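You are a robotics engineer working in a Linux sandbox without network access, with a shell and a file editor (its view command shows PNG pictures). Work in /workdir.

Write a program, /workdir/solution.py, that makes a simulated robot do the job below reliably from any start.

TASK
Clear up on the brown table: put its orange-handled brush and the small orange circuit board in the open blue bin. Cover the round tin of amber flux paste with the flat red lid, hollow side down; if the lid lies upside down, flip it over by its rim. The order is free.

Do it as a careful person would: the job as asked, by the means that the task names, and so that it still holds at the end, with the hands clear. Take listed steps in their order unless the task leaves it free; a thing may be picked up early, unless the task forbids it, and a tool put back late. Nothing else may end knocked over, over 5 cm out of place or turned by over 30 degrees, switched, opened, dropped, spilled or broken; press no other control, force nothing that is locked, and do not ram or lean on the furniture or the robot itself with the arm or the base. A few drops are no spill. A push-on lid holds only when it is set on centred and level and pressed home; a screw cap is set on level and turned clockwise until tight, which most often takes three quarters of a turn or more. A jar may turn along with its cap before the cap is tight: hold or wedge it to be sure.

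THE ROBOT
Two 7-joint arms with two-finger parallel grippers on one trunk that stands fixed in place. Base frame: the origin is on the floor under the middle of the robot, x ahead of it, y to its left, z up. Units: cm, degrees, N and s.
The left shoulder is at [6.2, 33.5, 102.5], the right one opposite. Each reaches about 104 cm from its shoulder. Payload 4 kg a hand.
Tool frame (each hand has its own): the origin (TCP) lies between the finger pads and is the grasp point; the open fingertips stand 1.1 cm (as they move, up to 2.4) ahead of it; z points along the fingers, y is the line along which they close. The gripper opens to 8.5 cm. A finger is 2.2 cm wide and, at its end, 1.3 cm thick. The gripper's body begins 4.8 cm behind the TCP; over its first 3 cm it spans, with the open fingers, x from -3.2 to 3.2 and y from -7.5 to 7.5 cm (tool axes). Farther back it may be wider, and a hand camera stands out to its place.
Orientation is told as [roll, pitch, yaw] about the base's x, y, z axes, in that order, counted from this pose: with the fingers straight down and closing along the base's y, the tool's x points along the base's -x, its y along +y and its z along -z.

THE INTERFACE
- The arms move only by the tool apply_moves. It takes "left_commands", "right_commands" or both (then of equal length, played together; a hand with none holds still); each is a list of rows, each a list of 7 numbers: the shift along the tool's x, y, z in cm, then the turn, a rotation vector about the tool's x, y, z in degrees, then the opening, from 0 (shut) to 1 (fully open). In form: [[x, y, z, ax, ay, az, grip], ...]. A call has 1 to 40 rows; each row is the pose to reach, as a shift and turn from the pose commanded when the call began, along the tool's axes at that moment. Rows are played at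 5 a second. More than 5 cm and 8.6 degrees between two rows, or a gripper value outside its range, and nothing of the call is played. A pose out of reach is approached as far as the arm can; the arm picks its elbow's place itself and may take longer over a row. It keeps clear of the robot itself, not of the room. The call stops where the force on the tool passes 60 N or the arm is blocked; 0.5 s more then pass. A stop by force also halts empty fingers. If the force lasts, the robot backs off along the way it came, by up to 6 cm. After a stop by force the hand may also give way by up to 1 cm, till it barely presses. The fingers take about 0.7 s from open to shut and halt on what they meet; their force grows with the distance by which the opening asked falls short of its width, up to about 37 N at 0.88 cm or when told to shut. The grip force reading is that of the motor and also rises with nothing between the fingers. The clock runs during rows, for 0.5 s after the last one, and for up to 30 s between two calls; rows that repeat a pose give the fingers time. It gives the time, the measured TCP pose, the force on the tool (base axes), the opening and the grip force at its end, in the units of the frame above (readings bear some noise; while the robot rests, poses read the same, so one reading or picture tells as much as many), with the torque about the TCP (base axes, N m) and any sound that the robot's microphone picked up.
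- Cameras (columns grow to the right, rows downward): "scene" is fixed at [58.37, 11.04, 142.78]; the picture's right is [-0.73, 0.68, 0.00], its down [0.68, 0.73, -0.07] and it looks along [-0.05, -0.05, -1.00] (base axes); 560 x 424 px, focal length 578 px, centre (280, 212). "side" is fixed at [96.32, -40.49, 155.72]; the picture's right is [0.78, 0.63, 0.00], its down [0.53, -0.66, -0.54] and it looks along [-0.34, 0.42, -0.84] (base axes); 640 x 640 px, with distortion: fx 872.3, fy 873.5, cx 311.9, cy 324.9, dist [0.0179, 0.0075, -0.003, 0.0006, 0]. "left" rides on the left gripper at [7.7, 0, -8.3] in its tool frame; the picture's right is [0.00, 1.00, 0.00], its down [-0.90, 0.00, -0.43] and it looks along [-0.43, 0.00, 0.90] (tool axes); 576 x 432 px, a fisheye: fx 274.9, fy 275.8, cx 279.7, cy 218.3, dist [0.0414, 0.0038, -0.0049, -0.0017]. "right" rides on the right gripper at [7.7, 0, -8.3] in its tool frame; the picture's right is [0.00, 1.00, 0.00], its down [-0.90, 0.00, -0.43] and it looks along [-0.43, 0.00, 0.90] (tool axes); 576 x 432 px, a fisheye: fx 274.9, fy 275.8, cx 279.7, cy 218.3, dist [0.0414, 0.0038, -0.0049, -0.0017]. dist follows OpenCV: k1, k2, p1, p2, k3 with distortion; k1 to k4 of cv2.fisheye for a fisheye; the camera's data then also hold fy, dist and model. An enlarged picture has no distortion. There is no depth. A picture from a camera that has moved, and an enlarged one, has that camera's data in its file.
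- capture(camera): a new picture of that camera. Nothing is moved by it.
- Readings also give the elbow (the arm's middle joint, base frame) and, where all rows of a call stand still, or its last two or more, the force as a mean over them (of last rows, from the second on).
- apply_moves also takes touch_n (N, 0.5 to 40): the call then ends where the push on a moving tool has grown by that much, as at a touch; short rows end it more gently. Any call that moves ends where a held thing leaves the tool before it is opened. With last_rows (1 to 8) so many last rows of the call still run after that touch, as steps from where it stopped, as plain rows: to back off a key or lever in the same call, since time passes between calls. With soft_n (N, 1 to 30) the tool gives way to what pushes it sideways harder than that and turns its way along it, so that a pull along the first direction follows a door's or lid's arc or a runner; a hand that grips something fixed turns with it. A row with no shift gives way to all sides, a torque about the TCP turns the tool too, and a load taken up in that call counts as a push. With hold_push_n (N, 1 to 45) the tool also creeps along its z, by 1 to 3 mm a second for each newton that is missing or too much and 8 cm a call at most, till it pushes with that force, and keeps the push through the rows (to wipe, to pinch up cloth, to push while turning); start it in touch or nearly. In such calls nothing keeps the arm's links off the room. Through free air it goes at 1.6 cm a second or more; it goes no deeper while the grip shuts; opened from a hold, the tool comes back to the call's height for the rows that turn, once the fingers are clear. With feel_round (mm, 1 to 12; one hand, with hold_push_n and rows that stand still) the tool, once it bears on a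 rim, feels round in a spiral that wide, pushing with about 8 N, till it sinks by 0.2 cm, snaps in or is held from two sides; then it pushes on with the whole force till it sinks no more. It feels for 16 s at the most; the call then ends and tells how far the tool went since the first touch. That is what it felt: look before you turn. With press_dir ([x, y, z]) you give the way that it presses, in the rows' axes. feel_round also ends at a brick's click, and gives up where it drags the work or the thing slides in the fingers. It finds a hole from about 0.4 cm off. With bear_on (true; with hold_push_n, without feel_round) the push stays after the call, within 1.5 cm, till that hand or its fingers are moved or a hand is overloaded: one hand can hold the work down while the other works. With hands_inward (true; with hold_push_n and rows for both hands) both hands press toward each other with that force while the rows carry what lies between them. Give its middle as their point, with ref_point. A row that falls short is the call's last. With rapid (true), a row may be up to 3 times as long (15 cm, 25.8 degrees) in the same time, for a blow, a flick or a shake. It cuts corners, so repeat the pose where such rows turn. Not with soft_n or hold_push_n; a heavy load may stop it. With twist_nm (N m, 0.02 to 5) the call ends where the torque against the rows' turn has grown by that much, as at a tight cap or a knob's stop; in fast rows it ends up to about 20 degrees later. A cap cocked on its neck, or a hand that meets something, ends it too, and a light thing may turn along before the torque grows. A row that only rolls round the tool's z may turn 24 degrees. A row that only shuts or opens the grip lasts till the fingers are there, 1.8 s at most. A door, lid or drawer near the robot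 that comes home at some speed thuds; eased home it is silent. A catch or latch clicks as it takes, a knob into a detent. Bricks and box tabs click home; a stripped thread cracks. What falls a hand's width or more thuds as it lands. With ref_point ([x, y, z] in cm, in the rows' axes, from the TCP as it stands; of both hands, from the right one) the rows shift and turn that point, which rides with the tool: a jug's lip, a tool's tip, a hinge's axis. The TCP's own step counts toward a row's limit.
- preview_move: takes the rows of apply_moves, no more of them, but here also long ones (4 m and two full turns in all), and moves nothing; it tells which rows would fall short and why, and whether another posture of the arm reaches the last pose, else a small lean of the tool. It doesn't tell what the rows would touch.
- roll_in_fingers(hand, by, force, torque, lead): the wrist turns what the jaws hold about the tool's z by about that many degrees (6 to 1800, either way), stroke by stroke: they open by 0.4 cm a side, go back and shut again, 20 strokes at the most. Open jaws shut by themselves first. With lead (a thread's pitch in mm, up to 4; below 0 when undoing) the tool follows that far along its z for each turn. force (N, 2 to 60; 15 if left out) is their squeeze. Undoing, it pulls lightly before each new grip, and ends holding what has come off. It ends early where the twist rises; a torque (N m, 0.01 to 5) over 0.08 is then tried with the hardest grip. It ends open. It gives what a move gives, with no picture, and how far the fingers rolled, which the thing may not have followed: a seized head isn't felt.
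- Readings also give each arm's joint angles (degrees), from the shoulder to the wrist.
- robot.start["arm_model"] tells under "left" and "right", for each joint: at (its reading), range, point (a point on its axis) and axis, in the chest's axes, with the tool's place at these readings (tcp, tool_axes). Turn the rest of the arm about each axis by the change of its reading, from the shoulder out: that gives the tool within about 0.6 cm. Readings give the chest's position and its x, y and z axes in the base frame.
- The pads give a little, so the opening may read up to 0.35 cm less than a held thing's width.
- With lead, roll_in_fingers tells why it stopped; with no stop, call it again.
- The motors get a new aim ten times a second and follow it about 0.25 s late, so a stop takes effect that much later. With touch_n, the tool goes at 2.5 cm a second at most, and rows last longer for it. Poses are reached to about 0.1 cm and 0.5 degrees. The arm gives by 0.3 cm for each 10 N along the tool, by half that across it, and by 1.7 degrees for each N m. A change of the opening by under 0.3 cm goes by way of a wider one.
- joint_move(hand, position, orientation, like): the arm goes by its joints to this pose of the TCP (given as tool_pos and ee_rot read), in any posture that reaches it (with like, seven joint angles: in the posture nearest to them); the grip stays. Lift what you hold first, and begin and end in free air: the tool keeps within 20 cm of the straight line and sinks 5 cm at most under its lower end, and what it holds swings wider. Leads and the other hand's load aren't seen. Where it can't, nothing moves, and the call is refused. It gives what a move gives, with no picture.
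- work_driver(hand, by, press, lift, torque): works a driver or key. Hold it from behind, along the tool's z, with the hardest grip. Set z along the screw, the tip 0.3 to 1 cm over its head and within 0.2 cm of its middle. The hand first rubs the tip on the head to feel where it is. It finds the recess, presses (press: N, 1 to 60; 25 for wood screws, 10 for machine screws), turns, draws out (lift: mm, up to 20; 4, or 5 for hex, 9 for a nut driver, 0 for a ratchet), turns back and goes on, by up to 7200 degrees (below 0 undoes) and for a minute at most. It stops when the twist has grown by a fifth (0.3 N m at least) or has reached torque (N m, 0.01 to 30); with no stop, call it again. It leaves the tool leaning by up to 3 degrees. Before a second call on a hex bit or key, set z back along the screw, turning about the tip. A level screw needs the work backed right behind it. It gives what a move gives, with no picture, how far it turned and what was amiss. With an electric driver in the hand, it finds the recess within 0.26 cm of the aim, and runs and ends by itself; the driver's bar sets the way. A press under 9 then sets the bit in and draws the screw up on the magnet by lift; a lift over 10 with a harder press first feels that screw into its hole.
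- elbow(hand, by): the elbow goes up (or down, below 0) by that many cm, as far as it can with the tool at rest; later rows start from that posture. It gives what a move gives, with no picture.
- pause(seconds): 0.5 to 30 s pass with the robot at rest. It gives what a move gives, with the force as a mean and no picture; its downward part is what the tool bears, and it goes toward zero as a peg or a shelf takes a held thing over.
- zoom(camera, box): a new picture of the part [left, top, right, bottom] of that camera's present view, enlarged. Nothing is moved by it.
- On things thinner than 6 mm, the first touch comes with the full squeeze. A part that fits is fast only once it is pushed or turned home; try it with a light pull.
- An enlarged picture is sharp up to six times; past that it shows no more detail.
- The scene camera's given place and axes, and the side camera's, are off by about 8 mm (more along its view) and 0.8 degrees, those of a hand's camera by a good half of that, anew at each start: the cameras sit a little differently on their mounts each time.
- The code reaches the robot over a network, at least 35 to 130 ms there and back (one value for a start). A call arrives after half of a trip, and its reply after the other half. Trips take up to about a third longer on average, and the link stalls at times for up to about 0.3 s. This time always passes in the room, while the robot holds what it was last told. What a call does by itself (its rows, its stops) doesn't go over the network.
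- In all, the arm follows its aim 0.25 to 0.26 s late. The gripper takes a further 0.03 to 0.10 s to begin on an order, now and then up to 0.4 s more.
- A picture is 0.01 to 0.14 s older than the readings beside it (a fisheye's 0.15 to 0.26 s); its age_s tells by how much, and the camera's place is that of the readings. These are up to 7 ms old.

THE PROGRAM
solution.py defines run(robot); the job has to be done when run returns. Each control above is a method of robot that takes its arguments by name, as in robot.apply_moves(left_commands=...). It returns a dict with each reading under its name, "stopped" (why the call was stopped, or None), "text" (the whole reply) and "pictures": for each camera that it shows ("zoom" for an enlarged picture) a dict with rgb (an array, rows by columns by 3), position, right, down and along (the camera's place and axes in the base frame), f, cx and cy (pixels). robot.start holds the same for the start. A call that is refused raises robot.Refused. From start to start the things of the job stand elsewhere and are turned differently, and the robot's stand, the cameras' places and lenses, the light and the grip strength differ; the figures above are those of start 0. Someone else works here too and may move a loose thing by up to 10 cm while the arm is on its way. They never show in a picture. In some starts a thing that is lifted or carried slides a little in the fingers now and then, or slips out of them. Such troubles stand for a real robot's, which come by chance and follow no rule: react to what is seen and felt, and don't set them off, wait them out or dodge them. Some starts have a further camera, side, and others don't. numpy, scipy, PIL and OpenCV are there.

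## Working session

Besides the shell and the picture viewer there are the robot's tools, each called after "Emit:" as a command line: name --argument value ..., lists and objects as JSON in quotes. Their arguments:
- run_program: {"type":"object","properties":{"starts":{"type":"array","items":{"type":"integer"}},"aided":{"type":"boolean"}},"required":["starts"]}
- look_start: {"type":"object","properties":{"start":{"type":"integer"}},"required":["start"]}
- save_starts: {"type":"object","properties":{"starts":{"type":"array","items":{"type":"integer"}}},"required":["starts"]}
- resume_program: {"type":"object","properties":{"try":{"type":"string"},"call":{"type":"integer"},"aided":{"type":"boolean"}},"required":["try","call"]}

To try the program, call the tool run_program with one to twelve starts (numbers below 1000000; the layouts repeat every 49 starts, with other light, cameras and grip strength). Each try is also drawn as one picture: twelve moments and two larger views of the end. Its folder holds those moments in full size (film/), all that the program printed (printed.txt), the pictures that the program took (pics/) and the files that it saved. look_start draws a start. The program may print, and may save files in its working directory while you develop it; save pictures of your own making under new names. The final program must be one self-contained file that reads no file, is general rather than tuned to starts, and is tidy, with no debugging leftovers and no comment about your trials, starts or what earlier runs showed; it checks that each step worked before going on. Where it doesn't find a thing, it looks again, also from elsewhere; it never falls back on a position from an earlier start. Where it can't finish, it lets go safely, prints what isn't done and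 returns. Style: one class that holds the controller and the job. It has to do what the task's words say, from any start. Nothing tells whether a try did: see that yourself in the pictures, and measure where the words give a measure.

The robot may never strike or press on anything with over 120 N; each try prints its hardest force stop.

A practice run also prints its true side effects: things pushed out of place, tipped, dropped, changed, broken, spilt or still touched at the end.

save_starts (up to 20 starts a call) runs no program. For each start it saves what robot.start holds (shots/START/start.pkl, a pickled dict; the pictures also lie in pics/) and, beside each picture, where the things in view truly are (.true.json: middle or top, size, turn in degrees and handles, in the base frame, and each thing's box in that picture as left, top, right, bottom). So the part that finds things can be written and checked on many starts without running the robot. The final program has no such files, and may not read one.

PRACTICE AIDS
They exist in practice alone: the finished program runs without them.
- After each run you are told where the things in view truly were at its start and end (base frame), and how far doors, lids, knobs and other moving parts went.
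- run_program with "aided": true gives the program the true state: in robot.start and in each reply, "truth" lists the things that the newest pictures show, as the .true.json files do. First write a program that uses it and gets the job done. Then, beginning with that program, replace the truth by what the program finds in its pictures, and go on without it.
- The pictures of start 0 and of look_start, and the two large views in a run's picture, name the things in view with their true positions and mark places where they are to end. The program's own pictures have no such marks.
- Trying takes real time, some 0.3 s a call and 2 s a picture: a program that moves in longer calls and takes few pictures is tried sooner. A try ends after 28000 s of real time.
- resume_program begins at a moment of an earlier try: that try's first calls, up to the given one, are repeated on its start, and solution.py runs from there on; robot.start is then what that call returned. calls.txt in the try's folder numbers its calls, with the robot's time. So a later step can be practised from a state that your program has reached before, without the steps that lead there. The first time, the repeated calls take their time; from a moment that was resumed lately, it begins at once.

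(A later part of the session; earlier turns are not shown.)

```bash
cd /workdir && cat src/a_head.py src/b_geom.py src/a_things.py
```

```text
"""Put the brush and the circuit board in the blue bin and cover the flux tin with the red lid.

Units are cm, degrees, N and s. A pose is a 4 x 4 matrix; unless said otherwise it is in the base frame.
"""
import itertools

import cv2
import numpy as np
from scipy import ndimage
from scipy.optimize import least_squares
from scipy.spatial import cKDTree
from scipy.spatial.transform import Rotation

HANDS = ("left", "right")
OTHER = {"left": "right", "right": "left"}
SIDE = {"left": 1, "right": -1}
X, Y, Z = np.eye(3)

# The robot.
FINGERS_DOWN = np.diag([-1.0, 1.0, -1.0])
FULL_OPENING = 8.5
CAMERA_PLACE = np.array([7.7, 0.0, -8.3])
CAMERA_AXES = np.array([[0.0, -0.9026, -0.4305], [1.0, 0.0, 0.0], [0.0, -0.4305, 0.9026]])
WRIST_BEHIND_TCP = 30.95
UPPER_ARM, FOREARM = 42.1, 31.4

# Where a low table in front of the robot is first looked for.
WORKPLACE = np.array([59.0, 4.0, 38.0])

CLEARANCE = 2.5             # hands and loads pass so high over the bin
APPROACH = 2.5              # the last stretch toward a grasp runs along the fingers
LOOKING_DISTANCE = 12.0     # a hand looks at a held lid from so far back
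RELEASE_GAP = 0.9           # the fingers open so much wider than a flat thing to let it go
GOOD_MATCH = 0.54           # a flat thing is taken as found from this match with its shape on
MOST_STEPS = 24




# ---------------------------------------------------------------- geometry

def unit(v):
    v = np.asarray(v, float)
    return v / np.linalg.norm(v, axis=-1, keepdims=True)


def turn(axis, degrees):
    return Rotation.from_rotvec(unit(axis) * np.radians(degrees)).as_matrix()


def pose(position=(0, 0, 0), axes=np.eye(3)):
    result = np.eye(4)
    result[:3, :3], result[:3, 3] = axes, position
    return result


def flat_pose(x, y, z, yaw):
    return pose((x, y, z), turn(Z, yaw))


def many_poses(positions, order, angles):
    """A stack of poses from positions and from angles about the axes in that order, each turning the next along."""
    result = np.tile(np.eye(4), (len(angles), 1, 1))
    result[:, :3, :3], result[:, :3, 3] = Rotation.from_euler(order, angles, degrees=True).as_matrix(), positions
    return result


def small_pose(values):
    """The pose for a shift and a rotation vector in degrees."""
    return pose(values[:3], Rotation.from_rotvec(values[3:6], degrees=True).as_matrix())


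def axes_from(z, y):
    """Axes with this z and with their y as near to the given one as can be."""
    z = unit(z)
    y = unit(y - z * np.dot(y, z))
    return np.column_stack([np.cross(y, z), y, z])


def shifted(frame, offset):
    """The pose, or each of a stack of poses, shifted in the base frame."""
    result = np.array(frame)
    result[..., :3, 3] += offset
    return result


def backed(tool, distance):
    return shifted(tool, -distance * tool[..., :3, 2])


def carry(frame, points):
    """Points given in the frame (or in each of a stack of frames), in the base frame."""
    return points @ np.swapaxes(frame[..., :3, :3], -1, -2) + frame[..., None, :3, 3]


def within(frame, points):
    return (points - frame[:3, 3]) @ frame[:3, :3]


def angle_between(a, b):
    return np.degrees(np.arccos(np.clip(((a[..., :3, :3] * b[..., :3, :3]).sum((-1, -2)) - 1) / 2, -1, 1)))


def distance_between(a, b):
    return np.linalg.norm(a[:3, 3] - b[:3, 3])


def between(a, b, step, turn_step):
    """Poses along the straight way from a (left out) to b."""
    count = max(1, int(np.ceil(max(distance_between(a, b) / step, angle_between(a, b) / turn_step))))
    twist = Rotation.from_matrix(a[:3, :3].T @ b[:3, :3]).as_rotvec()
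    return [pose(a[:3, 3] + (b[:3, 3] - a[:3, 3]) * u, a[:3, :3] @ Rotation.from_rotvec(twist * u).as_matrix())
            for u in np.arange(1, count + 1) / count]


def pose_from_reading(position, angles):
    return pose(position, Rotation.from_euler("xyz", angles, degrees=True).as_matrix() @ FINGERS_DOWN)


def reading_angles(tool):
    return Rotation.from_matrix(tool[:3, :3] @ FINGERS_DOWN).as_euler("xyz", degrees=True).tolist()


def tip_reach(opening):
    """How far the fingertips stand ahead of the TCP: they swing on links and advance as they shut."""
    return np.sqrt(5.75 ** 2 - (opening / 2 - 0.58) ** 2) - 3.35


def looking_pose(target, eye, yaw):
    """The tool pose that puts the hand's camera at eye and sees the target clear of the fingers."""
    axes = axes_from(target - eye, turn(Z, yaw) @ Y) @ turn(Y, 8)
    return pose(eye - axes @ CAMERA_PLACE, axes)


# ---------------------------------------------------------------- arm kinematics

POSTURE_SEEDS = np.array([[a, 80, c, 80, e, f, g] for a, c, e, f, g in itertools.product(
    (-30, 30), (-50, 0, 50), (-100, 0, 100), (-50, 50), (-90, 90))], float)


def read_arm(start, hand):
    model = start["arm_model"][hand]
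    arm = {key: np.array(model[key], float) for key in ("at", "range", "point", "tcp")}
    arm["axis"] = unit(model["axis"])
    arm["tool"] = Rotation.from_matrix(np.transpose(model["tool_axes"])).as_matrix()
    arm["chest"] = np.array(start["chest position"], float)
    arm["shoulder"] = arm["chest"] + [*arm["point"][0, :2], arm["point"][1, 2]]
    return arm


def arm_frames(arm, joints):
    """For each row of joint angles: the TCP, the tool's axes, and a point and the axis of each joint."""
    axes, origin = np.tile(np.eye(3), (len(joints), 1, 1)), np.tile(arm["chest"], (len(joints), 1))
    points, directions = [], []
    for j in range(7):
        points.append(axes @ arm["point"][j] + origin)
        directions.append(axes @ arm["axis"][j])
        change = np.outer(joints[:, j] - arm["at"][j], arm["axis"][j])
        axes = axes @ Rotation.from_rotvec(change, degrees=True).as_matrix()
        origin = points[-1] - axes @ arm["point"][j]
    return axes @ arm["tcp"] + origin, axes @ arm["tool"], np.stack(points, 1), np.stack(directions, 1)


def solve_joints(arm, seeds, tool, rounds=36):
    """Damped least squares from each seed, easing away from the joints' ends: angles, and which arrived."""
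    joints = np.array(seeds, float)
    low, high = arm["range"].T
    for left in range(rounds, -1, -1):
        tcp, axes, points, directions = arm_frames(arm, joints)
        error = np.hstack([(tool[:3, 3] - tcp) / 30,
                           Rotation.from_matrix(tool[:3, :3] @ axes.transpose(0, 2, 1)).as_rotvec()])
        if not left:
            return joints, np.linalg.norm(error, axis=1) < 0.01
        jacobian = np.concatenate([np.cross(directions, tcp[:, None] - points) / 30, directions], 2)
        inverse = jacobian @ np.linalg.inv(jacobian.transpose(0, 2, 1) @ jacobian + 2e-3 * np.eye(6))
        ease = -0.05 * (left > 6) * ((2 * joints - low - high) / (high - low)) ** 5 * (np.arange(7) != 3)
        step = np.degrees((inverse @ (error - (ease[:, None] @ jacobian)[:, 0])[..., None])[..., 0] + ease)
        joints += step * np.minimum(1, 25 / np.abs(step).max(1, keepdims=True).clip(1e-9))
        joints[:, ::2] = (joints[:, ::2] + 180) % 360 - 180
        joints[:, 1::2] = np.clip(joints[:, 1::2], low[1::2], high[1::2])


def postures(arm, tools, now):
    """Postures at the first tool pose from which the others can be followed, the most comfortable first."""
    low, high = arm["range"].T
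    first, good = solve_joints(arm, np.vstack([POSTURE_SEEDS, now]), tools[0])
    first = joints = first[good]
    cost = np.abs(first - now).sum(1) / 60
    for i, tool in enumerate(tools):
        if i and len(first):
            earlier = joints
            joints, good = solve_joints(arm, earlier, tool, rounds=10)
            cost = cost + np.where(good & (np.abs(joints - earlier).max(1) < 100), 0, np.inf)
        if not len(first):
            return []
        room = np.minimum(joints - low, high - joints) + 35 * (np.arange(7) == 3)
        elbow = arm_frames(arm, joints)[2][:, 3]
        cost = cost + np.where(room.min(1) > 4, 0, np.inf) + (
            (np.maximum(0, 45 - room) ** 2).sum(1) / 80 + np.maximum(0, 20 - np.abs(joints[:, 5])) / 4
            - elbow[:, 2] / 5 + np.maximum(0, 25 - elbow[:, 0]) + np.maximum(0, 22 - np.abs(elbow[:, 1])) / 2
        ) / len(tools)
    chosen = []
    for i in np.argsort(cost):
        if np.isfinite(cost[i]) and all(np.abs(first[i] - q).max() > 30 for q in chosen):
            chosen.append(first[i])
    return chosen[:4]


def reach_room(arm, tools):
    """Roughly how many cm each tool pose lies inside the arm's reach (below 0: outside)."""
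    along = tools[..., :3, 2]
    wrist = tools[..., :3, 3] - WRIST_BEHIND_TCP * along
    span = wrist - arm["shoulder"]
    length = np.linalg.norm(span, axis=-1)
    bent = np.clip(length, 30, UPPER_ARM + FOREARM)
    at_shoulder = np.degrees(np.arccos((UPPER_ARM ** 2 + bent ** 2 - FOREARM ** 2) / (2 * UPPER_ARM * bent)))
    at_wrist = np.degrees(np.arccos((FOREARM ** 2 + bent ** 2 - UPPER_ARM ** 2) / (2 * FOREARM * bent)))
    droop = np.degrees(np.arccos(span[..., 2] / length)) - at_shoulder
    kink = np.degrees(np.arccos(np.clip((along * span).sum(-1) / length, -1, 1)))
    kink = np.minimum(kink + 0.3 * at_wrist, np.maximum(kink - 0.2 * at_wrist, 108))
    off_trunk = np.hypot(wrist[..., 0], np.maximum(np.abs(wrist[..., 1]) - 15, 0)) - 25
    return np.min([72.6 - length, length - 34, (120 - droop) / 2, (110 - kink) / 2, off_trunk], axis=0)
# ---------------------------------------------------------------- shapes

def combined(*axes):
    return np.array(list(itertools.product(*axes)), float)


def without(things, *names):
    return {name: place for name, place in things.items() if name not in names}


def balls(radius, xs, ys, zs):
    return combined(xs, ys, zs, [radius])


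def as_balls(points, radius=0.0):
    return np.column_stack([points, np.full(len(points), radius)])


def placed(frame, parts):
    """Balls given in the frame (or in each of a stack of frames), in the base frame."""
    middles = carry(frame, parts[:, :3])
    return np.concatenate([middles, np.broadcast_to(parts[:, 3:], (*middles.shape[:-1], 1))], -1)


def rounded_outline(half_x, half_y, radius, z):
    angles = np.radians(np.linspace(0, 90, 7))
    corner = np.column_stack([half_x - radius + radius * np.cos(angles), half_y - radius + radius * np.sin(angles),
                              np.full(len(angles), z)])
    return np.vstack([corner * [*signs, 1] for signs in combined((1, -1), (1, -1))])


def finger_balls(opening):
    """Balls (x, y, z, radius) that make up the ends of the fingers, in the tool frame."""
    tip, half, sides = tip_reach(opening), opening / 2, np.array([[-1], [1]])
    return np.vstack([balls(0.4, (-0.7, 0.7), (sides * (half + np.array([0.4, 0.9]))).flat, (tip - 0.4,)),
                      balls(0.65, (-0.5, 0.5), sides[:, 0] * (half + 0.65), tip - np.array([1.2, 2.1, 3.0]))])


def hand_balls(opening):
    """Balls that make up the fingers, their knuckles, the gripper's body, its camera and the wrist."""
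    knuckle = np.array([opening / 2 + 2.5, tip_reach(opening) - 5.2])
    links = [(*knuckle, 1.0), (*(knuckle - (1.4, -0.8)), 1.1), (*(knuckle + (1.3, -7.8)) / 2, 1.6)]
    return np.vstack([
        finger_balls(opening),
        [(x, side * y, z, radius) for y, z, radius in links for side in (-1, 1) for x in (-0.55, 0.55)],
        balls(3.8, (0,), (0,), (-8.6, -11.5)),
        balls(4.6, (0,), (0,), np.arange(-15, -36, -4.0)),
        balls(2.0, (-3.8, 5.5, 8.4), (-1, 1), (-9.8,)),
        balls(2.4, (5.8,), (-2.6, 0, 2.6), (-15.2,))])


def arm_balls(tool, opening, elbow):
    """Balls on all of an arm that may hide something from a camera, in the base frame."""
    links = np.vstack([balls(1.0, (0,), (-6.7, 6.7), np.arange(-9, -3.5)), balls(1.0, (0,), (-5, 5), (-8.6,))])
    forearm = np.linspace(backed(tool, WRIST_BEHIND_TCP)[:3, 3], elbow, 8)
    return np.vstack([placed(tool, np.vstack([hand_balls(opening), links])), as_balls(forearm, 5.5)])


# The lid's frame lies in the middle of its body: x along it, z out of its top. Its top has a raised ring round a
# sunk panel; its hollow side has a thin skirt, and at each end a tab on which it stands.
LID_HALF = np.array([8.5, 4.9, 0.85])
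RING_WIDTH, TOP_PANEL, HOLLOW_PANEL, TAB_END = 1.25, 0.48, 0.18, -1.85
LID_SHAPE = np.vstack([rounded_outline(8.52, 4.9, 2.95, -0.82), rounded_outline(8.52, 4.9, 2.95, 0.55),
                       rounded_outline(8.1, 4.48, 2.53, 0.85), combined((-8.55, 8.55), (-2.35, 2.35), (-1.78, 0.3))])
LID_UNDERSIDE = np.vstack([rounded_outline(8.4, 4.8, 2.85, -0.82),
                           combined(np.arange(-5.5, 5.6, 0.5), (-4.8, 4.8), (-0.82,)),
                           combined((-8.5, 8.5), np.linspace(-2.3, 2.3, 9), (TAB_END, -0.82)),
                           combined(np.arange(-7, 7.1, 0.5), np.arange(-3.5, 3.6, 0.5), (HOLLOW_PANEL,))])

# The bin's frame lies in the middle of its foot, with the low wall toward -y. Boxes are (middle, half size).
BIN_SHAPE = np.vstack([combined((-7.37, 7.37), (-11.62, 11.62), (12.3,)), combined((-6.9, 6.9), (-10.9, 10.9), (0,))])
BIN_HEIGHT, BIN_FLOOR = 12.5, 0.4
BIN_BOXES = np.array([[(side * 7.15, 0, 6.25), (0.35, 11.75, 6.25)] for side in (-1, 1)]
                     + [[(side * 6.8, -11.4, 6.25), (0.7, 0.35, 6.25)] for side in (-1, 1)]
                     + [[(0, 11.3, 6.25), (7.5, 0.45, 6.25)], [(0, 10.7, 11), (7.5, 0.9, 0.9)],
                        [(0, -11.2, 3.4), (7.5, 0.55, 3.4)], [(0, 0, 0), (7, 11, BIN_FLOOR)]])
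BIN_EDGES = np.array([(-7.3, -11.5, 12.4), (-7.3, 11.5, 12.4), (7.3, 11.5, 12.4), (7.3, -11.5, 12.4),
                      (6.5, -11.2, 12.4), (6.5, -11.2, 6.6), (-6.5, -11.2, 6.6), (-6.5, -11.2, 12.4)])

# Flat things have their frame on the table under their middle, x along them (the brush: toward its bristles).
TABLE_HALF = 20.85
HALF_SIZE = {"board": (5.1, 3.15, 0.7), "brush": (7.85, 1.7, 0.55), "tin": (3.0, 3.0, 0.8)}
FLAT_BOXES = {"board": [(0, 0, HALF_SIZE["board"])], "brush": [(-3.5, 0, (4.35, 1, 0.55)), (4.35, 0, (3.5, 1.7, 0.55))],
              "tin": [(0, yaw, (3, 1.25, 0.8)) for yaw in (0, 45, 90, 135)]}       # x of the middle, yaw, half size
FACE_HEIGHT = {"board": 0.3, "brush": 0.8, "tin": 1.5}
HANDLE_PROFILE = ((-7.85, -7.6, -7.0, -5.0, -1.0, 0.4, 1.6, 2.6), (0.1, 0.6, 0.95, 0.9, 0.6, 0.75, 1.6, 1.65))


def body_balls(name):
    """Balls along the edge of a thing, in its own frame."""
    if name == "lid":
        rim = np.vstack([rounded_outline(7.7, 4.1, 2.1, 0)[::2], combined(np.arange(-4.2, 5, 1.4), (-4.1, 4.1), (0,))])
        return np.vstack([as_balls(rim, 0.85),
                          balls(0.3, (-8.5, 8.5), np.linspace(-2.3, 2.3, 7), (TAB_END + 0.3, -0.5))])
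    x, y, z = HALF_SIZE[name]
    return balls(z, np.linspace(z - x, x - z, 9), (z - y, 0, y - z), (z,))


def flat_boxes(things):
    """Boxes (pose, half size) round flat things in these poses."""
    return [(place @ flat_pose(x, 0, half[2], yaw), np.array(half))
            for name, place in things.items() for x, yaw, half in FLAT_BOXES[name]]


def face_of(name, points):
    """Which points in its own frame lie on the orange face of a flat thing."""
    x, y = points[..., 0], points[..., 1]
    if name == "tin":
        return np.hypot(x, y) < 2.8
    if name == "board":
        return (np.abs(x) < HALF_SIZE[name][0]) & (np.abs(y) < HALF_SIZE[name][1])
    return np.abs(y) < np.interp(x, *HANDLE_PROFILE, left=0, right=0)
```

```bash
cd /workdir && cat src/c_vision.py src/d_fit.py
```

```text
# ---------------------------------------------------------------- cameras

def project(view, points):
    seen = within(view["camera"], points)
    return view["centre"] + view["f"] * seen[..., :2] / np.maximum(seen[..., 2:], 0.5)


def meeting_points(eyes, ways):
    """For pairs of rays (2, n, 3): the midpoint of their nearest approach, and the angle by which they miss."""
    normal = np.cross(ways[0], ways[1])
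    gap, size = eyes[1] - eyes[0], (normal ** 2).sum(-1) + 1e-9
    depths = np.array([(np.cross(gap, way) * normal).sum(-1) / size for way in ways[::-1]])
    miss = (gap * normal).sum(-1) / np.sqrt(size) / np.abs(depths).mean(0)
    return (eyes + depths[..., None] * ways).mean(0), np.where(depths.min(0) > 5, miss, 1.0)


def calibrate(views):
    """How each hand's camera sits on its mount, from features seen twice, and where those features are."""
    sift = cv2.SIFT_create(contrastThreshold=0.02)
    features = [sift.detectAndCompute(cv2.cvtColor(view["rgb"], cv2.COLOR_RGB2GRAY), None) for view in views]
    pairs, sights = [], []
    for pair in itertools.combinations(range(len(views)), 2):
        (points_a, looks_a), (points_b, looks_b) = (features[i] for i in pair)
        for best, second in cv2.BFMatcher().knnMatch(looks_a, looks_b, 2):
            if best.distance < 0.75 * second.distance:
                pairs.append(pair)
                sights.append([[*(points[k].pt - views[i]["centre"] - 0.25) / views[i]["f"], 1] for i, points, k in zip(
                    pair, (points_a, points_b), (best.queryIdx, best.trainIdx))])
    pairs, sights = np.array(pairs).T, unit(np.swapaxes(sights, 0, 1))

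    def mounts(values):
        return {hand: small_pose(part) for hand, part in zip(HANDS, values.reshape(2, 6))}

    def meet(values, used):
        cameras = np.array([view["nominal"] @ mounts(values)[view["hand"]] for view in views])[pairs[:, used]]
        return meeting_points(cameras[..., :3, 3], (cameras[..., :3, :3] @ sights[:, used, :, None])[..., 0])

    values, every = np.zeros(12), slice(None)
    for gate in (0.05, 0.015, 0.005):
        used = np.abs(meet(values, every)[1]) < gate
        values = least_squares(lambda v: np.append(meet(v, used)[1] * 4 / gate, v * 3), values, loss="cauchy").x
    points, miss = meet(values, every)
    return mounts(values), points[np.abs(miss) < 0.003]


# ---------------------------------------------------------------- finding things in pictures

def colour_masks(rgb):
    """Where the picture is red (lid), blue (bin), orange (board, handle, paste), green (board's back) or washed out."""
    r, g, b = np.moveaxis(cv2.GaussianBlur(rgb.astype(np.float32), (0, 0), 0.5), 2, 0)
    yellowness = (g - b) / np.maximum(r - b, 1)
    tests = {"red": (r - g, (r - np.maximum(g, b) > 0.2 * r + 8) & (yellowness < 0.17)),
             "blue": (b - r, (b - r > 0.22 * b + 6) & (b - g > 0.15 * b)),
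             "green": (g - b, (g - b > 0.3 * g + 10) & (g - r > 0.15 * g + 5)),
             "orange": (r - b, (r - b > 0.33 * r + 10) & (yellowness > 0.25) & (yellowness < 0.85))}
    masks = {"glare": ((b > 100) & (r - b > 28) | (b > 185)) & ~tests["orange"][1]}
    for name, (strength, passed) in tests.items():
        passed &= strength > 0.42 * cv2.dilate(strength * passed, np.ones((3, 3)))
        masks[name] = cv2.morphologyEx(passed.astype(np.uint8), cv2.MORPH_OPEN, np.ones((3, 3)))
    return masks


def hidden_by(view, parts):
    """Where these balls, taken a little larger, hide the picture."""
    rows, columns = view["rgb"].shape[:2]
    pixels = combined(np.arange(1.5, rows, 4), np.arange(1.5, columns, 4))[:, ::-1]
    rays = unit(np.column_stack([pixels - view["centre"], np.full(len(pixels), view["f"])]))
    middles = within(view["camera"], parts[:, :3])
    sines = (parts[:, 3] + 0.3) / np.linalg.norm(middles, axis=1)
    hit = (rays @ unit(middles[sines < 0.65]).T > np.sqrt(1 - sines[sines < 0.65] ** 2)).any(1)
    return cv2.resize(hit.reshape(-1, len(np.arange(1.5, columns, 4))).astype(np.uint8), (columns, rows))


def with_masks(view):
    """Adds the colour masks to the view, and "clear": where neither the picture's border nor the robot is near."""
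    hidden = hidden_by(view, view["robot"])
    clear = np.pad(1 - grown(hidden, 3)[4:-4, 4:-4], 4)
    return dict(view, clear=clear, **{name: mask & ~hidden for name, mask in colour_masks(view["rgb"]).items()})


def sample(image, pixels, order=0):
    """The image's values at the pixels, 0 beyond its border."""
    return ndimage.map_coordinates(image, [pixels[..., 1], pixels[..., 0]], order=order)


def grown(mask, pixels):
    size = 2 * int(pixels) + 1
    return cv2.dilate(mask.astype(np.uint8), cv2.getStructuringElement(cv2.MORPH_ELLIPSE, (size, size)))


def silhouette(view, points, margin=0.0):
    """Where the hull of the points, or what lies within the margin of it, shows in the picture."""
    points = (points[:, None] + margin * unit(combined(*[(-1, 0.01, 1)] * 3))).reshape(-1, 3)
    corners = cv2.convexHull(project(view, points).clip(-5000, 5000).astype(np.int32))
    return cv2.fillConvexPoly(np.zeros_like(view["clear"]), corners, 1)


def coloured_spots(views, colour, table):
    """Points over the table that have the colour in as many views as any."""
    reach = np.arange(-TABLE_HALF - 4, TABLE_HALF + 4, 1.5)
    points = table + combined(reach, reach, np.arange(0.7, 18, 1.5))
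    votes = sum(sample(grown(view[colour], 3), project(view, points)).astype(int) for view in views)
    return points[votes >= max(2, np.sort(votes)[-15])]


def tangent_planes(view, colour, spots, clear, margin):
    """Planes through the camera that touch the coloured patches at the spots all round, within the margin of them.

    Each is a normal, an offset, and whether the patch ends in the clear there or may go on behind something.
    Where the patch runs on past the margin, the plane is one that no shape can touch.
    """
    region = silhouette(view, spots, margin)
    labels = cv2.connectedComponents(view[colour] & region)[1]
    mask = np.isin(labels, sample(labels, project(view, spots))) & (labels > 0)
    if mask.sum() < 80:
        return np.zeros((0, 5))
    hull = cv2.convexHull(cv2.findNonZero(mask.astype(np.uint8)))[:, 0].astype(float)
    sides = np.roll(hull, -1, 0) - hull
    long = sides[np.linalg.norm(sides, axis=1) > 0.08 * np.linalg.norm(sides, axis=1).sum()]
    angles = np.concatenate([np.radians(np.arange(0, 360, 9)), np.repeat(np.arctan2(-long[:, 0], long[:, 1]), 2)])
    ways = np.column_stack([np.cos(angles), np.sin(angles)])
    touching = hull[(ways @ hull.T).argmax(1)]
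    reach = ((touching - view["centre"]) * ways).sum(1) + 0.1
    normals = unit(np.column_stack([ways, -reach / view["f"]])) @ view["camera"][:3, :3].T
    planes = np.column_stack([normals, normals @ view["camera"][:3, 3], sample(clear, touching)])
    planes[sample(grown(1 - region, 2), touching) > 0, :4] = 0, 0, 0, -1
    return planes


def outline_misfit(planes, shape, poses):
    """From 0 to about 1: how badly the shape, in each pose, touches the planes."""
    beyond = (carry(poses, shape) @ planes[:, :3].T).max(1) - planes[:, 3]
    counted = np.where(beyond > 0, planes[:, 4], 1 + planes[:, 4]) * beyond ** 2 / (beyond ** 2 + 0.2 ** 2)
    return counted.sum(1) / max(planes[:, 4].sum(), 1)


def fit_outline(planes, shape, seeds, upright=False, widest=2.0):
    """Move each seed pose till the shape touches the planes. It may pass a plane where it is hidden from view.

    Gives the poses, the best first, and their misfits.
    """
    normals, offsets, free = planes[:, :3], planes[:, 3], planes[:, 4]
    poses, moving = np.array(seeds), np.array([1, 1, 0, 0, 0, 1]) if upright else np.ones(6)
    for scale in np.geomspace(widest, 0.12, 26):
        arms = shape @ poses[:, :3, :3].transpose(0, 2, 1)
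        arms = np.take_along_axis(arms, (normals @ arms.transpose(0, 2, 1)).argmax(2)[..., None], 1)
        beyond = ((arms + poses[:, None, :3, 3]) * normals).sum(2) - offsets
        weights = np.where(beyond > 0, free / (1 + (beyond / scale) ** 2) ** 1.5, 1 / (1 + (beyond / scale / 2) ** 2))
        slopes = np.concatenate([np.broadcast_to(normals, arms.shape), np.cross(arms, normals) / 6], 2) * moving
        weighted = (slopes * weights[..., None]).transpose(0, 2, 1)
        steps = -np.linalg.solve(weighted @ slopes + 0.3 * np.eye(6), weighted @ beyond[..., None])[..., 0]
        poses[:, :3, 3] += steps[:, :3]
        poses[:, :3, :3] = Rotation.from_rotvec(steps[:, 3:] / 6).as_matrix() @ poses[:, :3, :3]
    misfits = outline_misfit(planes, shape, poses)
    order = np.argsort(misfits)
    return poses[order], misfits[order]


def bin_planes(views, spots):
    return np.vstack([tangent_planes(view, "blue", spots, view["clear"] & ~grown(view["red"], 4), 22) for view in views])


def find_bin(views, table):
    """The bin's pose, or None. Its low wall is at the end through which more is seen that is not blue."""
    spots = coloured_spots(views, "blue", table)
    if not len(spots):
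        return None
    seeds = [flat_pose(*spots.mean(0)[:2], table[2], yaw) for yaw in range(0, 180, 20)]
    poses, misfits = fit_outline(bin_planes(views, spots), BIN_SHAPE, seeds, upright=True)

    def openness(place):
        gap = carry(place, combined(np.arange(-5, 5.5), (-11.4,), np.arange(8, 11.8, 0.6)))
        return sum(sample(view["clear"] & ~grown(view["blue"] | view["red"], 1) & (view["rgb"].max(2) > 70),
                          project(view, gap)).sum() for view in views)

    return max(poses[0], poses[0] @ flat_pose(0, 0, 0, 180), key=openness) if misfits[0] < 0.8 else None


def lid_planes(views, spots, bin_place, margin):
    planes = []
    for view in views:
        edges = project(view, carry(bin_place, BIN_EDGES)).clip(-5000, 5000).astype(np.int32)
        thickness = int(0.8 * view["f"] / distance_between(view["camera"], bin_place)) + 2
        clear = cv2.polylines(view["clear"].copy(), [edges], True, 0, thickness)
        planes.append(tangent_planes(view, "red", spots, clear, margin))
    return np.vstack(planes)


def ring_vote(views, lid):
    """From -1 to 1: whether the shading of the raised ring shows on the face that this pose makes the top."""
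    votes, insets = [], np.arange(1.2, 2.7, 0.1)
    for view in views:
        facing = unit(within(lid, view["camera"][:3, 3]))[2]
        shading, usable, ripples = np.log(view["rgb"][..., :2].sum(2) + 10.0), view["red"] & view["clear"], []
        for normal, half in ((X, 2.2), (-X, 2.2), (Y, 5), (-Y, 5)):
            strip = (normal * (np.abs(normal) @ LID_HALF - insets)[:, None, None] + 0.6 * np.sign(facing) * Z
                     + np.cross(Z, normal) * np.linspace(-half, half, 15)[:, None])
            pixels = project(view, carry(lid, strip))
            whole = sample(usable, pixels).all(0)
            if whole.sum() > 5:
                profile = np.median(sample(shading, pixels, order=1)[:, whole], axis=1)
                ripples.append(np.std(profile - np.polyval(np.polyfit(insets, profile, 1), insets)))
        if abs(facing) > 0.6 and len(ripples) > 2:
            votes.append(np.sign(facing) * np.clip(np.log(np.sort(ripples)[:2].mean() / 0.015 + 1e-6) * 2, -1, 1))
    return sum(votes) / max(len(votes), 2)


def refit_lid(views, lid, bin_place, margins):
    """Fit the lid's pose to its outline within ever narrower margins. Gives the pose and its misfit."""
    nudges = np.array([pose(shift * Z, turn(X, roll)) for shift in (-0.7, 0, 0.7) for roll in (-8, 0, 8)])
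    for margin in margins:
        planes = lid_planes(views, carry(lid, body_balls("lid")[:, :3]), bin_place, margin + 0.85)
        if planes[:, 4].sum() < 20:
            return lid, np.inf
        poses, misfits = fit_outline(planes, LID_SHAPE, lid @ nudges, widest=margin / 3 + 0.2)
        lid = poses[0]
    return lid, misfits[0]


def track_lid(views, guess, bin_place):
    """The lid's pose if it is near the guess, else None."""
    fits = [refit_lid(views, guess, bin_place, (4, 1.8, 0.7)[first:]) for first in range(3)]
    lid, misfit = min(fits, key=lambda fit: fit[1])
    return lid if misfit < 0.5 and distance_between(lid, guess) < 6 and angle_between(lid, guess) < 45 else None


def either_way_up(views, guess, bin_place, known=None):
    """Fit the lid near the guess with the side up that its outline and shading, and a known pose, speak for."""
    def badness(fit):
        lid, misfit = fit
        as_known = known is not None and distance_between(lid, known) < 2 and lid[:3, 2] @ known[:3, 2] > 0.9
        return misfit - 0.12 * ring_vote(views, lid) - 0.2 * as_known

    sides = (guess, guess @ pose(-0.5 * Z, turn(X, 180)))
    return min((refit_lid(views, side, bin_place, (1.2,)) for side in sides), key=badness)


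def find_lid(views, table, bin_place, known):
    """The pose of the lid at rest, or None."""
    spots = coloured_spots(views, "red", table)
    if not len(spots):
        return None
    seeds = [pose(spots.mean(0), Rotation.from_euler("xyz", angles, degrees=True).as_matrix())
             for angles in combined(range(0, 360, 60), (-50, 0, 50), range(0, 180, 45))]
    rough = fit_outline(lid_planes(views, spots, bin_place, 9), LID_SHAPE, seeds)[0][0]
    lid, misfit = either_way_up(views, rough, bin_place, known)
    return lid if misfit < 0.7 and carry(lid, LID_SHAPE)[:, 2].min() > table[2] - 0.8 else None


# ---------------------------------------------------------------- maps of the table top

def map_points(middle, reach, cell):
    """A level grid about the middle, indexed by x and y."""
    steps = cell * np.arange(-round(reach / cell), round(reach / cell) + 1)
    return middle + np.stack(np.meshgrid(steps, steps, [0], indexing="ij"), -1)[:, :, 0]


def seen_from(view, points, *images):
    pixels = project(view, points).astype(np.float32)
    return [cv2.remap(image.astype(np.float32), pixels, None, cv2.INTER_LINEAR) for image in images]


def best_match(evidence, template, points):
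    match = cv2.filter2D(evidence.astype(np.float32), -1, template.astype(np.float32), borderType=cv2.BORDER_CONSTANT)
    return match.max(), points[np.unravel_index(match.argmax(), match.shape)]


def find_table(views, features):
    """The middle of the table top: the level that bears most features, and on it a dark square amid pale floor."""
    heights = features[np.all(np.abs(features - WORKPLACE) < (30, 30, 20), axis=1), 2]
    if len(heights) < 40:
        return None
    level = max(heights, key=lambda z: (np.abs(heights - z) < 0.3).sum())
    points = map_points([*WORKPLACE[:2], np.median(heights[np.abs(heights - level) < 0.5])], 45, 0.25)
    grey, seen = np.sum([seen_from(view, points, view["rgb"].min(2) * free, free) for view in views
                         for free in [view["clear"] & ~view["blue"] & ~view["red"]]], axis=0)
    grey = grey / np.maximum(seen, 0.01)
    beyond = np.abs(map_points(np.zeros(3), TABLE_HALF + 2, 0.25)).max(2) - TABLE_HALF
    return best_match((grey - np.median(grey[seen > 0])) * (seen > 0), np.sign(beyond) * (beyond > -2), points)[1]


def off_table(table, points):
    return np.abs(points - table)[..., :2].max(-1) - TABLE_HALF


def table_views(views, bin_place):
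    """The views, clear only where they show the table top rather than a hand, the lid or the bin."""
    return [dict(view, clear=view["clear"] & ~grown(view["red"], 2)
                 & ~silhouette(view, carry(bin_place, BIN_SHAPE * 1.02))) for view in views]


def bin_views(views, bin_place):
    """The views, clear only where they look in through the top of the bin."""
    mouth = carry(bin_place, combined((-6.8, 6.8), (-11, 9.8), (BIN_HEIGHT,)))
    return [dict(view, clear=view["clear"] & ~grown(view["red"], 2) & silhouette(view, mouth)) for view in views]


def box_shadows(view, things):
    """Where the flat things show in the picture."""
    corners = [carry(place, combined(*[(-1, 1)] * 3) * half) for place, half in flat_boxes(things)]
    return np.max([np.zeros_like(view["clear"]), *[silhouette(view, box, 0.25) for box in corners]], axis=0)


def face_evidence(name, views, points):
    """At each point: 1 where the views show the colour of the thing's face, -1 where not, 0 where it is hidden.

    Sharp views count more. A board that has fallen on its parts shows its back, a little higher up.
    """
    coloured, seen = np.zeros((2, *points.shape[:2]))
    for view in views:
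        sight = view["camera"][:3, 3] - points
        weight = (view["f"] * sight[..., 2] / (sight ** 2).sum(-1) / 4.5) ** 2
        face, clear = seen_from(view, points, view["orange"] & view["clear"], view["clear"] & ~view["glare"])
        if name == "board":
            face += seen_from(view, points + 0.6 * Z, view["green"] & view["clear"])[0]
        coloured, seen = coloured + weight * face, seen + weight * clear
    return np.minimum(2.5 * coloured - seen, seen) / np.maximum(seen, 1)


def shows_face(name, views, place):
    """From -1 to 1: how far the views show a flat thing's colour where its face would be in this pose."""
    points = map_points(FACE_HEIGHT[name] * Z, 8, 0.2)
    return face_evidence(name, views, carry(place, points))[face_of(name, points * 1.3)].mean()


def find_flat(name, views, surface, taken, near=None):
    """The best pose for a flat thing on the level surface with this middle, and its match (up to 1).

    It lies apart from the things taken and, if a pose is given, near that.
    """
    span = {"tin": 1, "board": 180, "brush": 360}[name]
    stages = [(TABLE_HALF + 5, 0.3, range(0, span, 8)), (10, 0.1, sorted(range(-5, 6), key=abs)[:span])]
    middle, yaw = (surface, 0) if near is None else (near[:3, 3], np.degrees(np.arctan2(near[1, 0], near[0, 0])))
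    for reach, cell, turns in stages[near is not None:]:
        points = map_points([*middle[:2], surface[2] + FACE_HEIGHT[name]], reach, cell)
        evidence = face_evidence(name, views, points)
        if name == "board":     # pale and dark parts stand on it
            evidence = ndimage.grey_closing(evidence, size=round(0.9 / cell))
        evidence = np.where(off_table(surface, points) > 0, np.minimum(evidence, 0), evidence)
        for other, place in taken.items():
            evidence[grown(face_of(other, within(place, points)), 0.4 / cell) > 0] = -0.3
        matches = []
        for change in turns:
            face = face_of(name, map_points(np.zeros(3), 9, cell) @ turn(Z, yaw + change))
            rim = grown(face, 0.95 / cell) > grown(face, 0.15 / cell)
            matches.append((*best_match(evidence, (face / face.sum() - rim / rim.sum()) / 2, points), yaw + change))
        score, middle, yaw = max(matches, key=lambda match: match[0])
    return flat_pose(*middle[:2], surface[2], yaw), score


def find_astray(name, views, table, taken, chance):
    """The best pose for a flat thing that may have fallen on or against anything, and its match (up to 1)."""
    views = [dict(view, clear=view["clear"] & ~box_shadows(view, taken)) for view in views]
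    views = [dict(view, face=(view["orange"] | view["green"]) & view["clear"]) for view in views]
    spots = coloured_spots(views, "face", table)
    if not len(spots):
        return None, 0
    grid = map_points(FACE_HEIGHT[name] * Z, 9, 0.45)
    face = face_of(name, grid)
    rim = grown(face, 2) > face
    points, signs = grid[face | rim], (face / face.sum() - rim / rim.sum())[face | rim] / 2
    end_for_end = flat_pose(2 * grid[face][:, 0].mean(), 0, 0, 180)
    poses = many_poses(chance.choice(spots, 1500), "ZYX", chance.uniform(-1, 1, (1500, 3)) * (180, 60, 50))
    for spread in np.geomspace(1.5, 0.08, 18):
        scores = face_evidence(name, views, carry(poses, points)) @ signs + 0.1 * (poses[:, 2, 2] - 1)
        best, steps = poses[np.argsort(-scores)[:16]], chance.normal(0, spread, (320, 6))
        nudged = np.repeat(best, 20, 0) @ many_poses(steps[:, :3], "ZYX", 10 * steps[:, 3:])
        poses = np.concatenate([best, best @ end_for_end, nudged])
    return best[0], scores.max()


def find_clutter(views, table, things):
    """Points on the table, apart from the things, where something is yellow or far darker or paler than around."""
    points = map_points(table + 0.3 * Z, TABLE_HALF - 0.8, 0.1)
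    odd, seen = np.zeros((2, *points.shape[:2]))
    for view in views:
        rgb, covered = seen_from(view, points, view["rgb"], (view["clear"] ^ 1) | box_shadows(view, things))
        grey, free = cv2.GaussianBlur(rgb.mean(2), (0, 0), 0.6), covered < 0.01
        contrast = np.log((grey + 6) / (cv2.medianBlur(grey.astype(np.uint8), 21) + 6.0)) * free
        contrast -= contrast.sum(0) / np.maximum(free.sum(0), 60)       # the joints between the table's planks
        yellow = rgb[..., 1] - rgb[..., 2] > 0.25 * rgb[..., 1] + 10
        odd += free * np.clip(contrast ** 2, 0.3 * yellow, 0.5)
        seen += free
    return points[::3, ::3][cv2.blur(odd / np.maximum(seen, 1.5), (6, 6))[::3, ::3] > 0.06]
```

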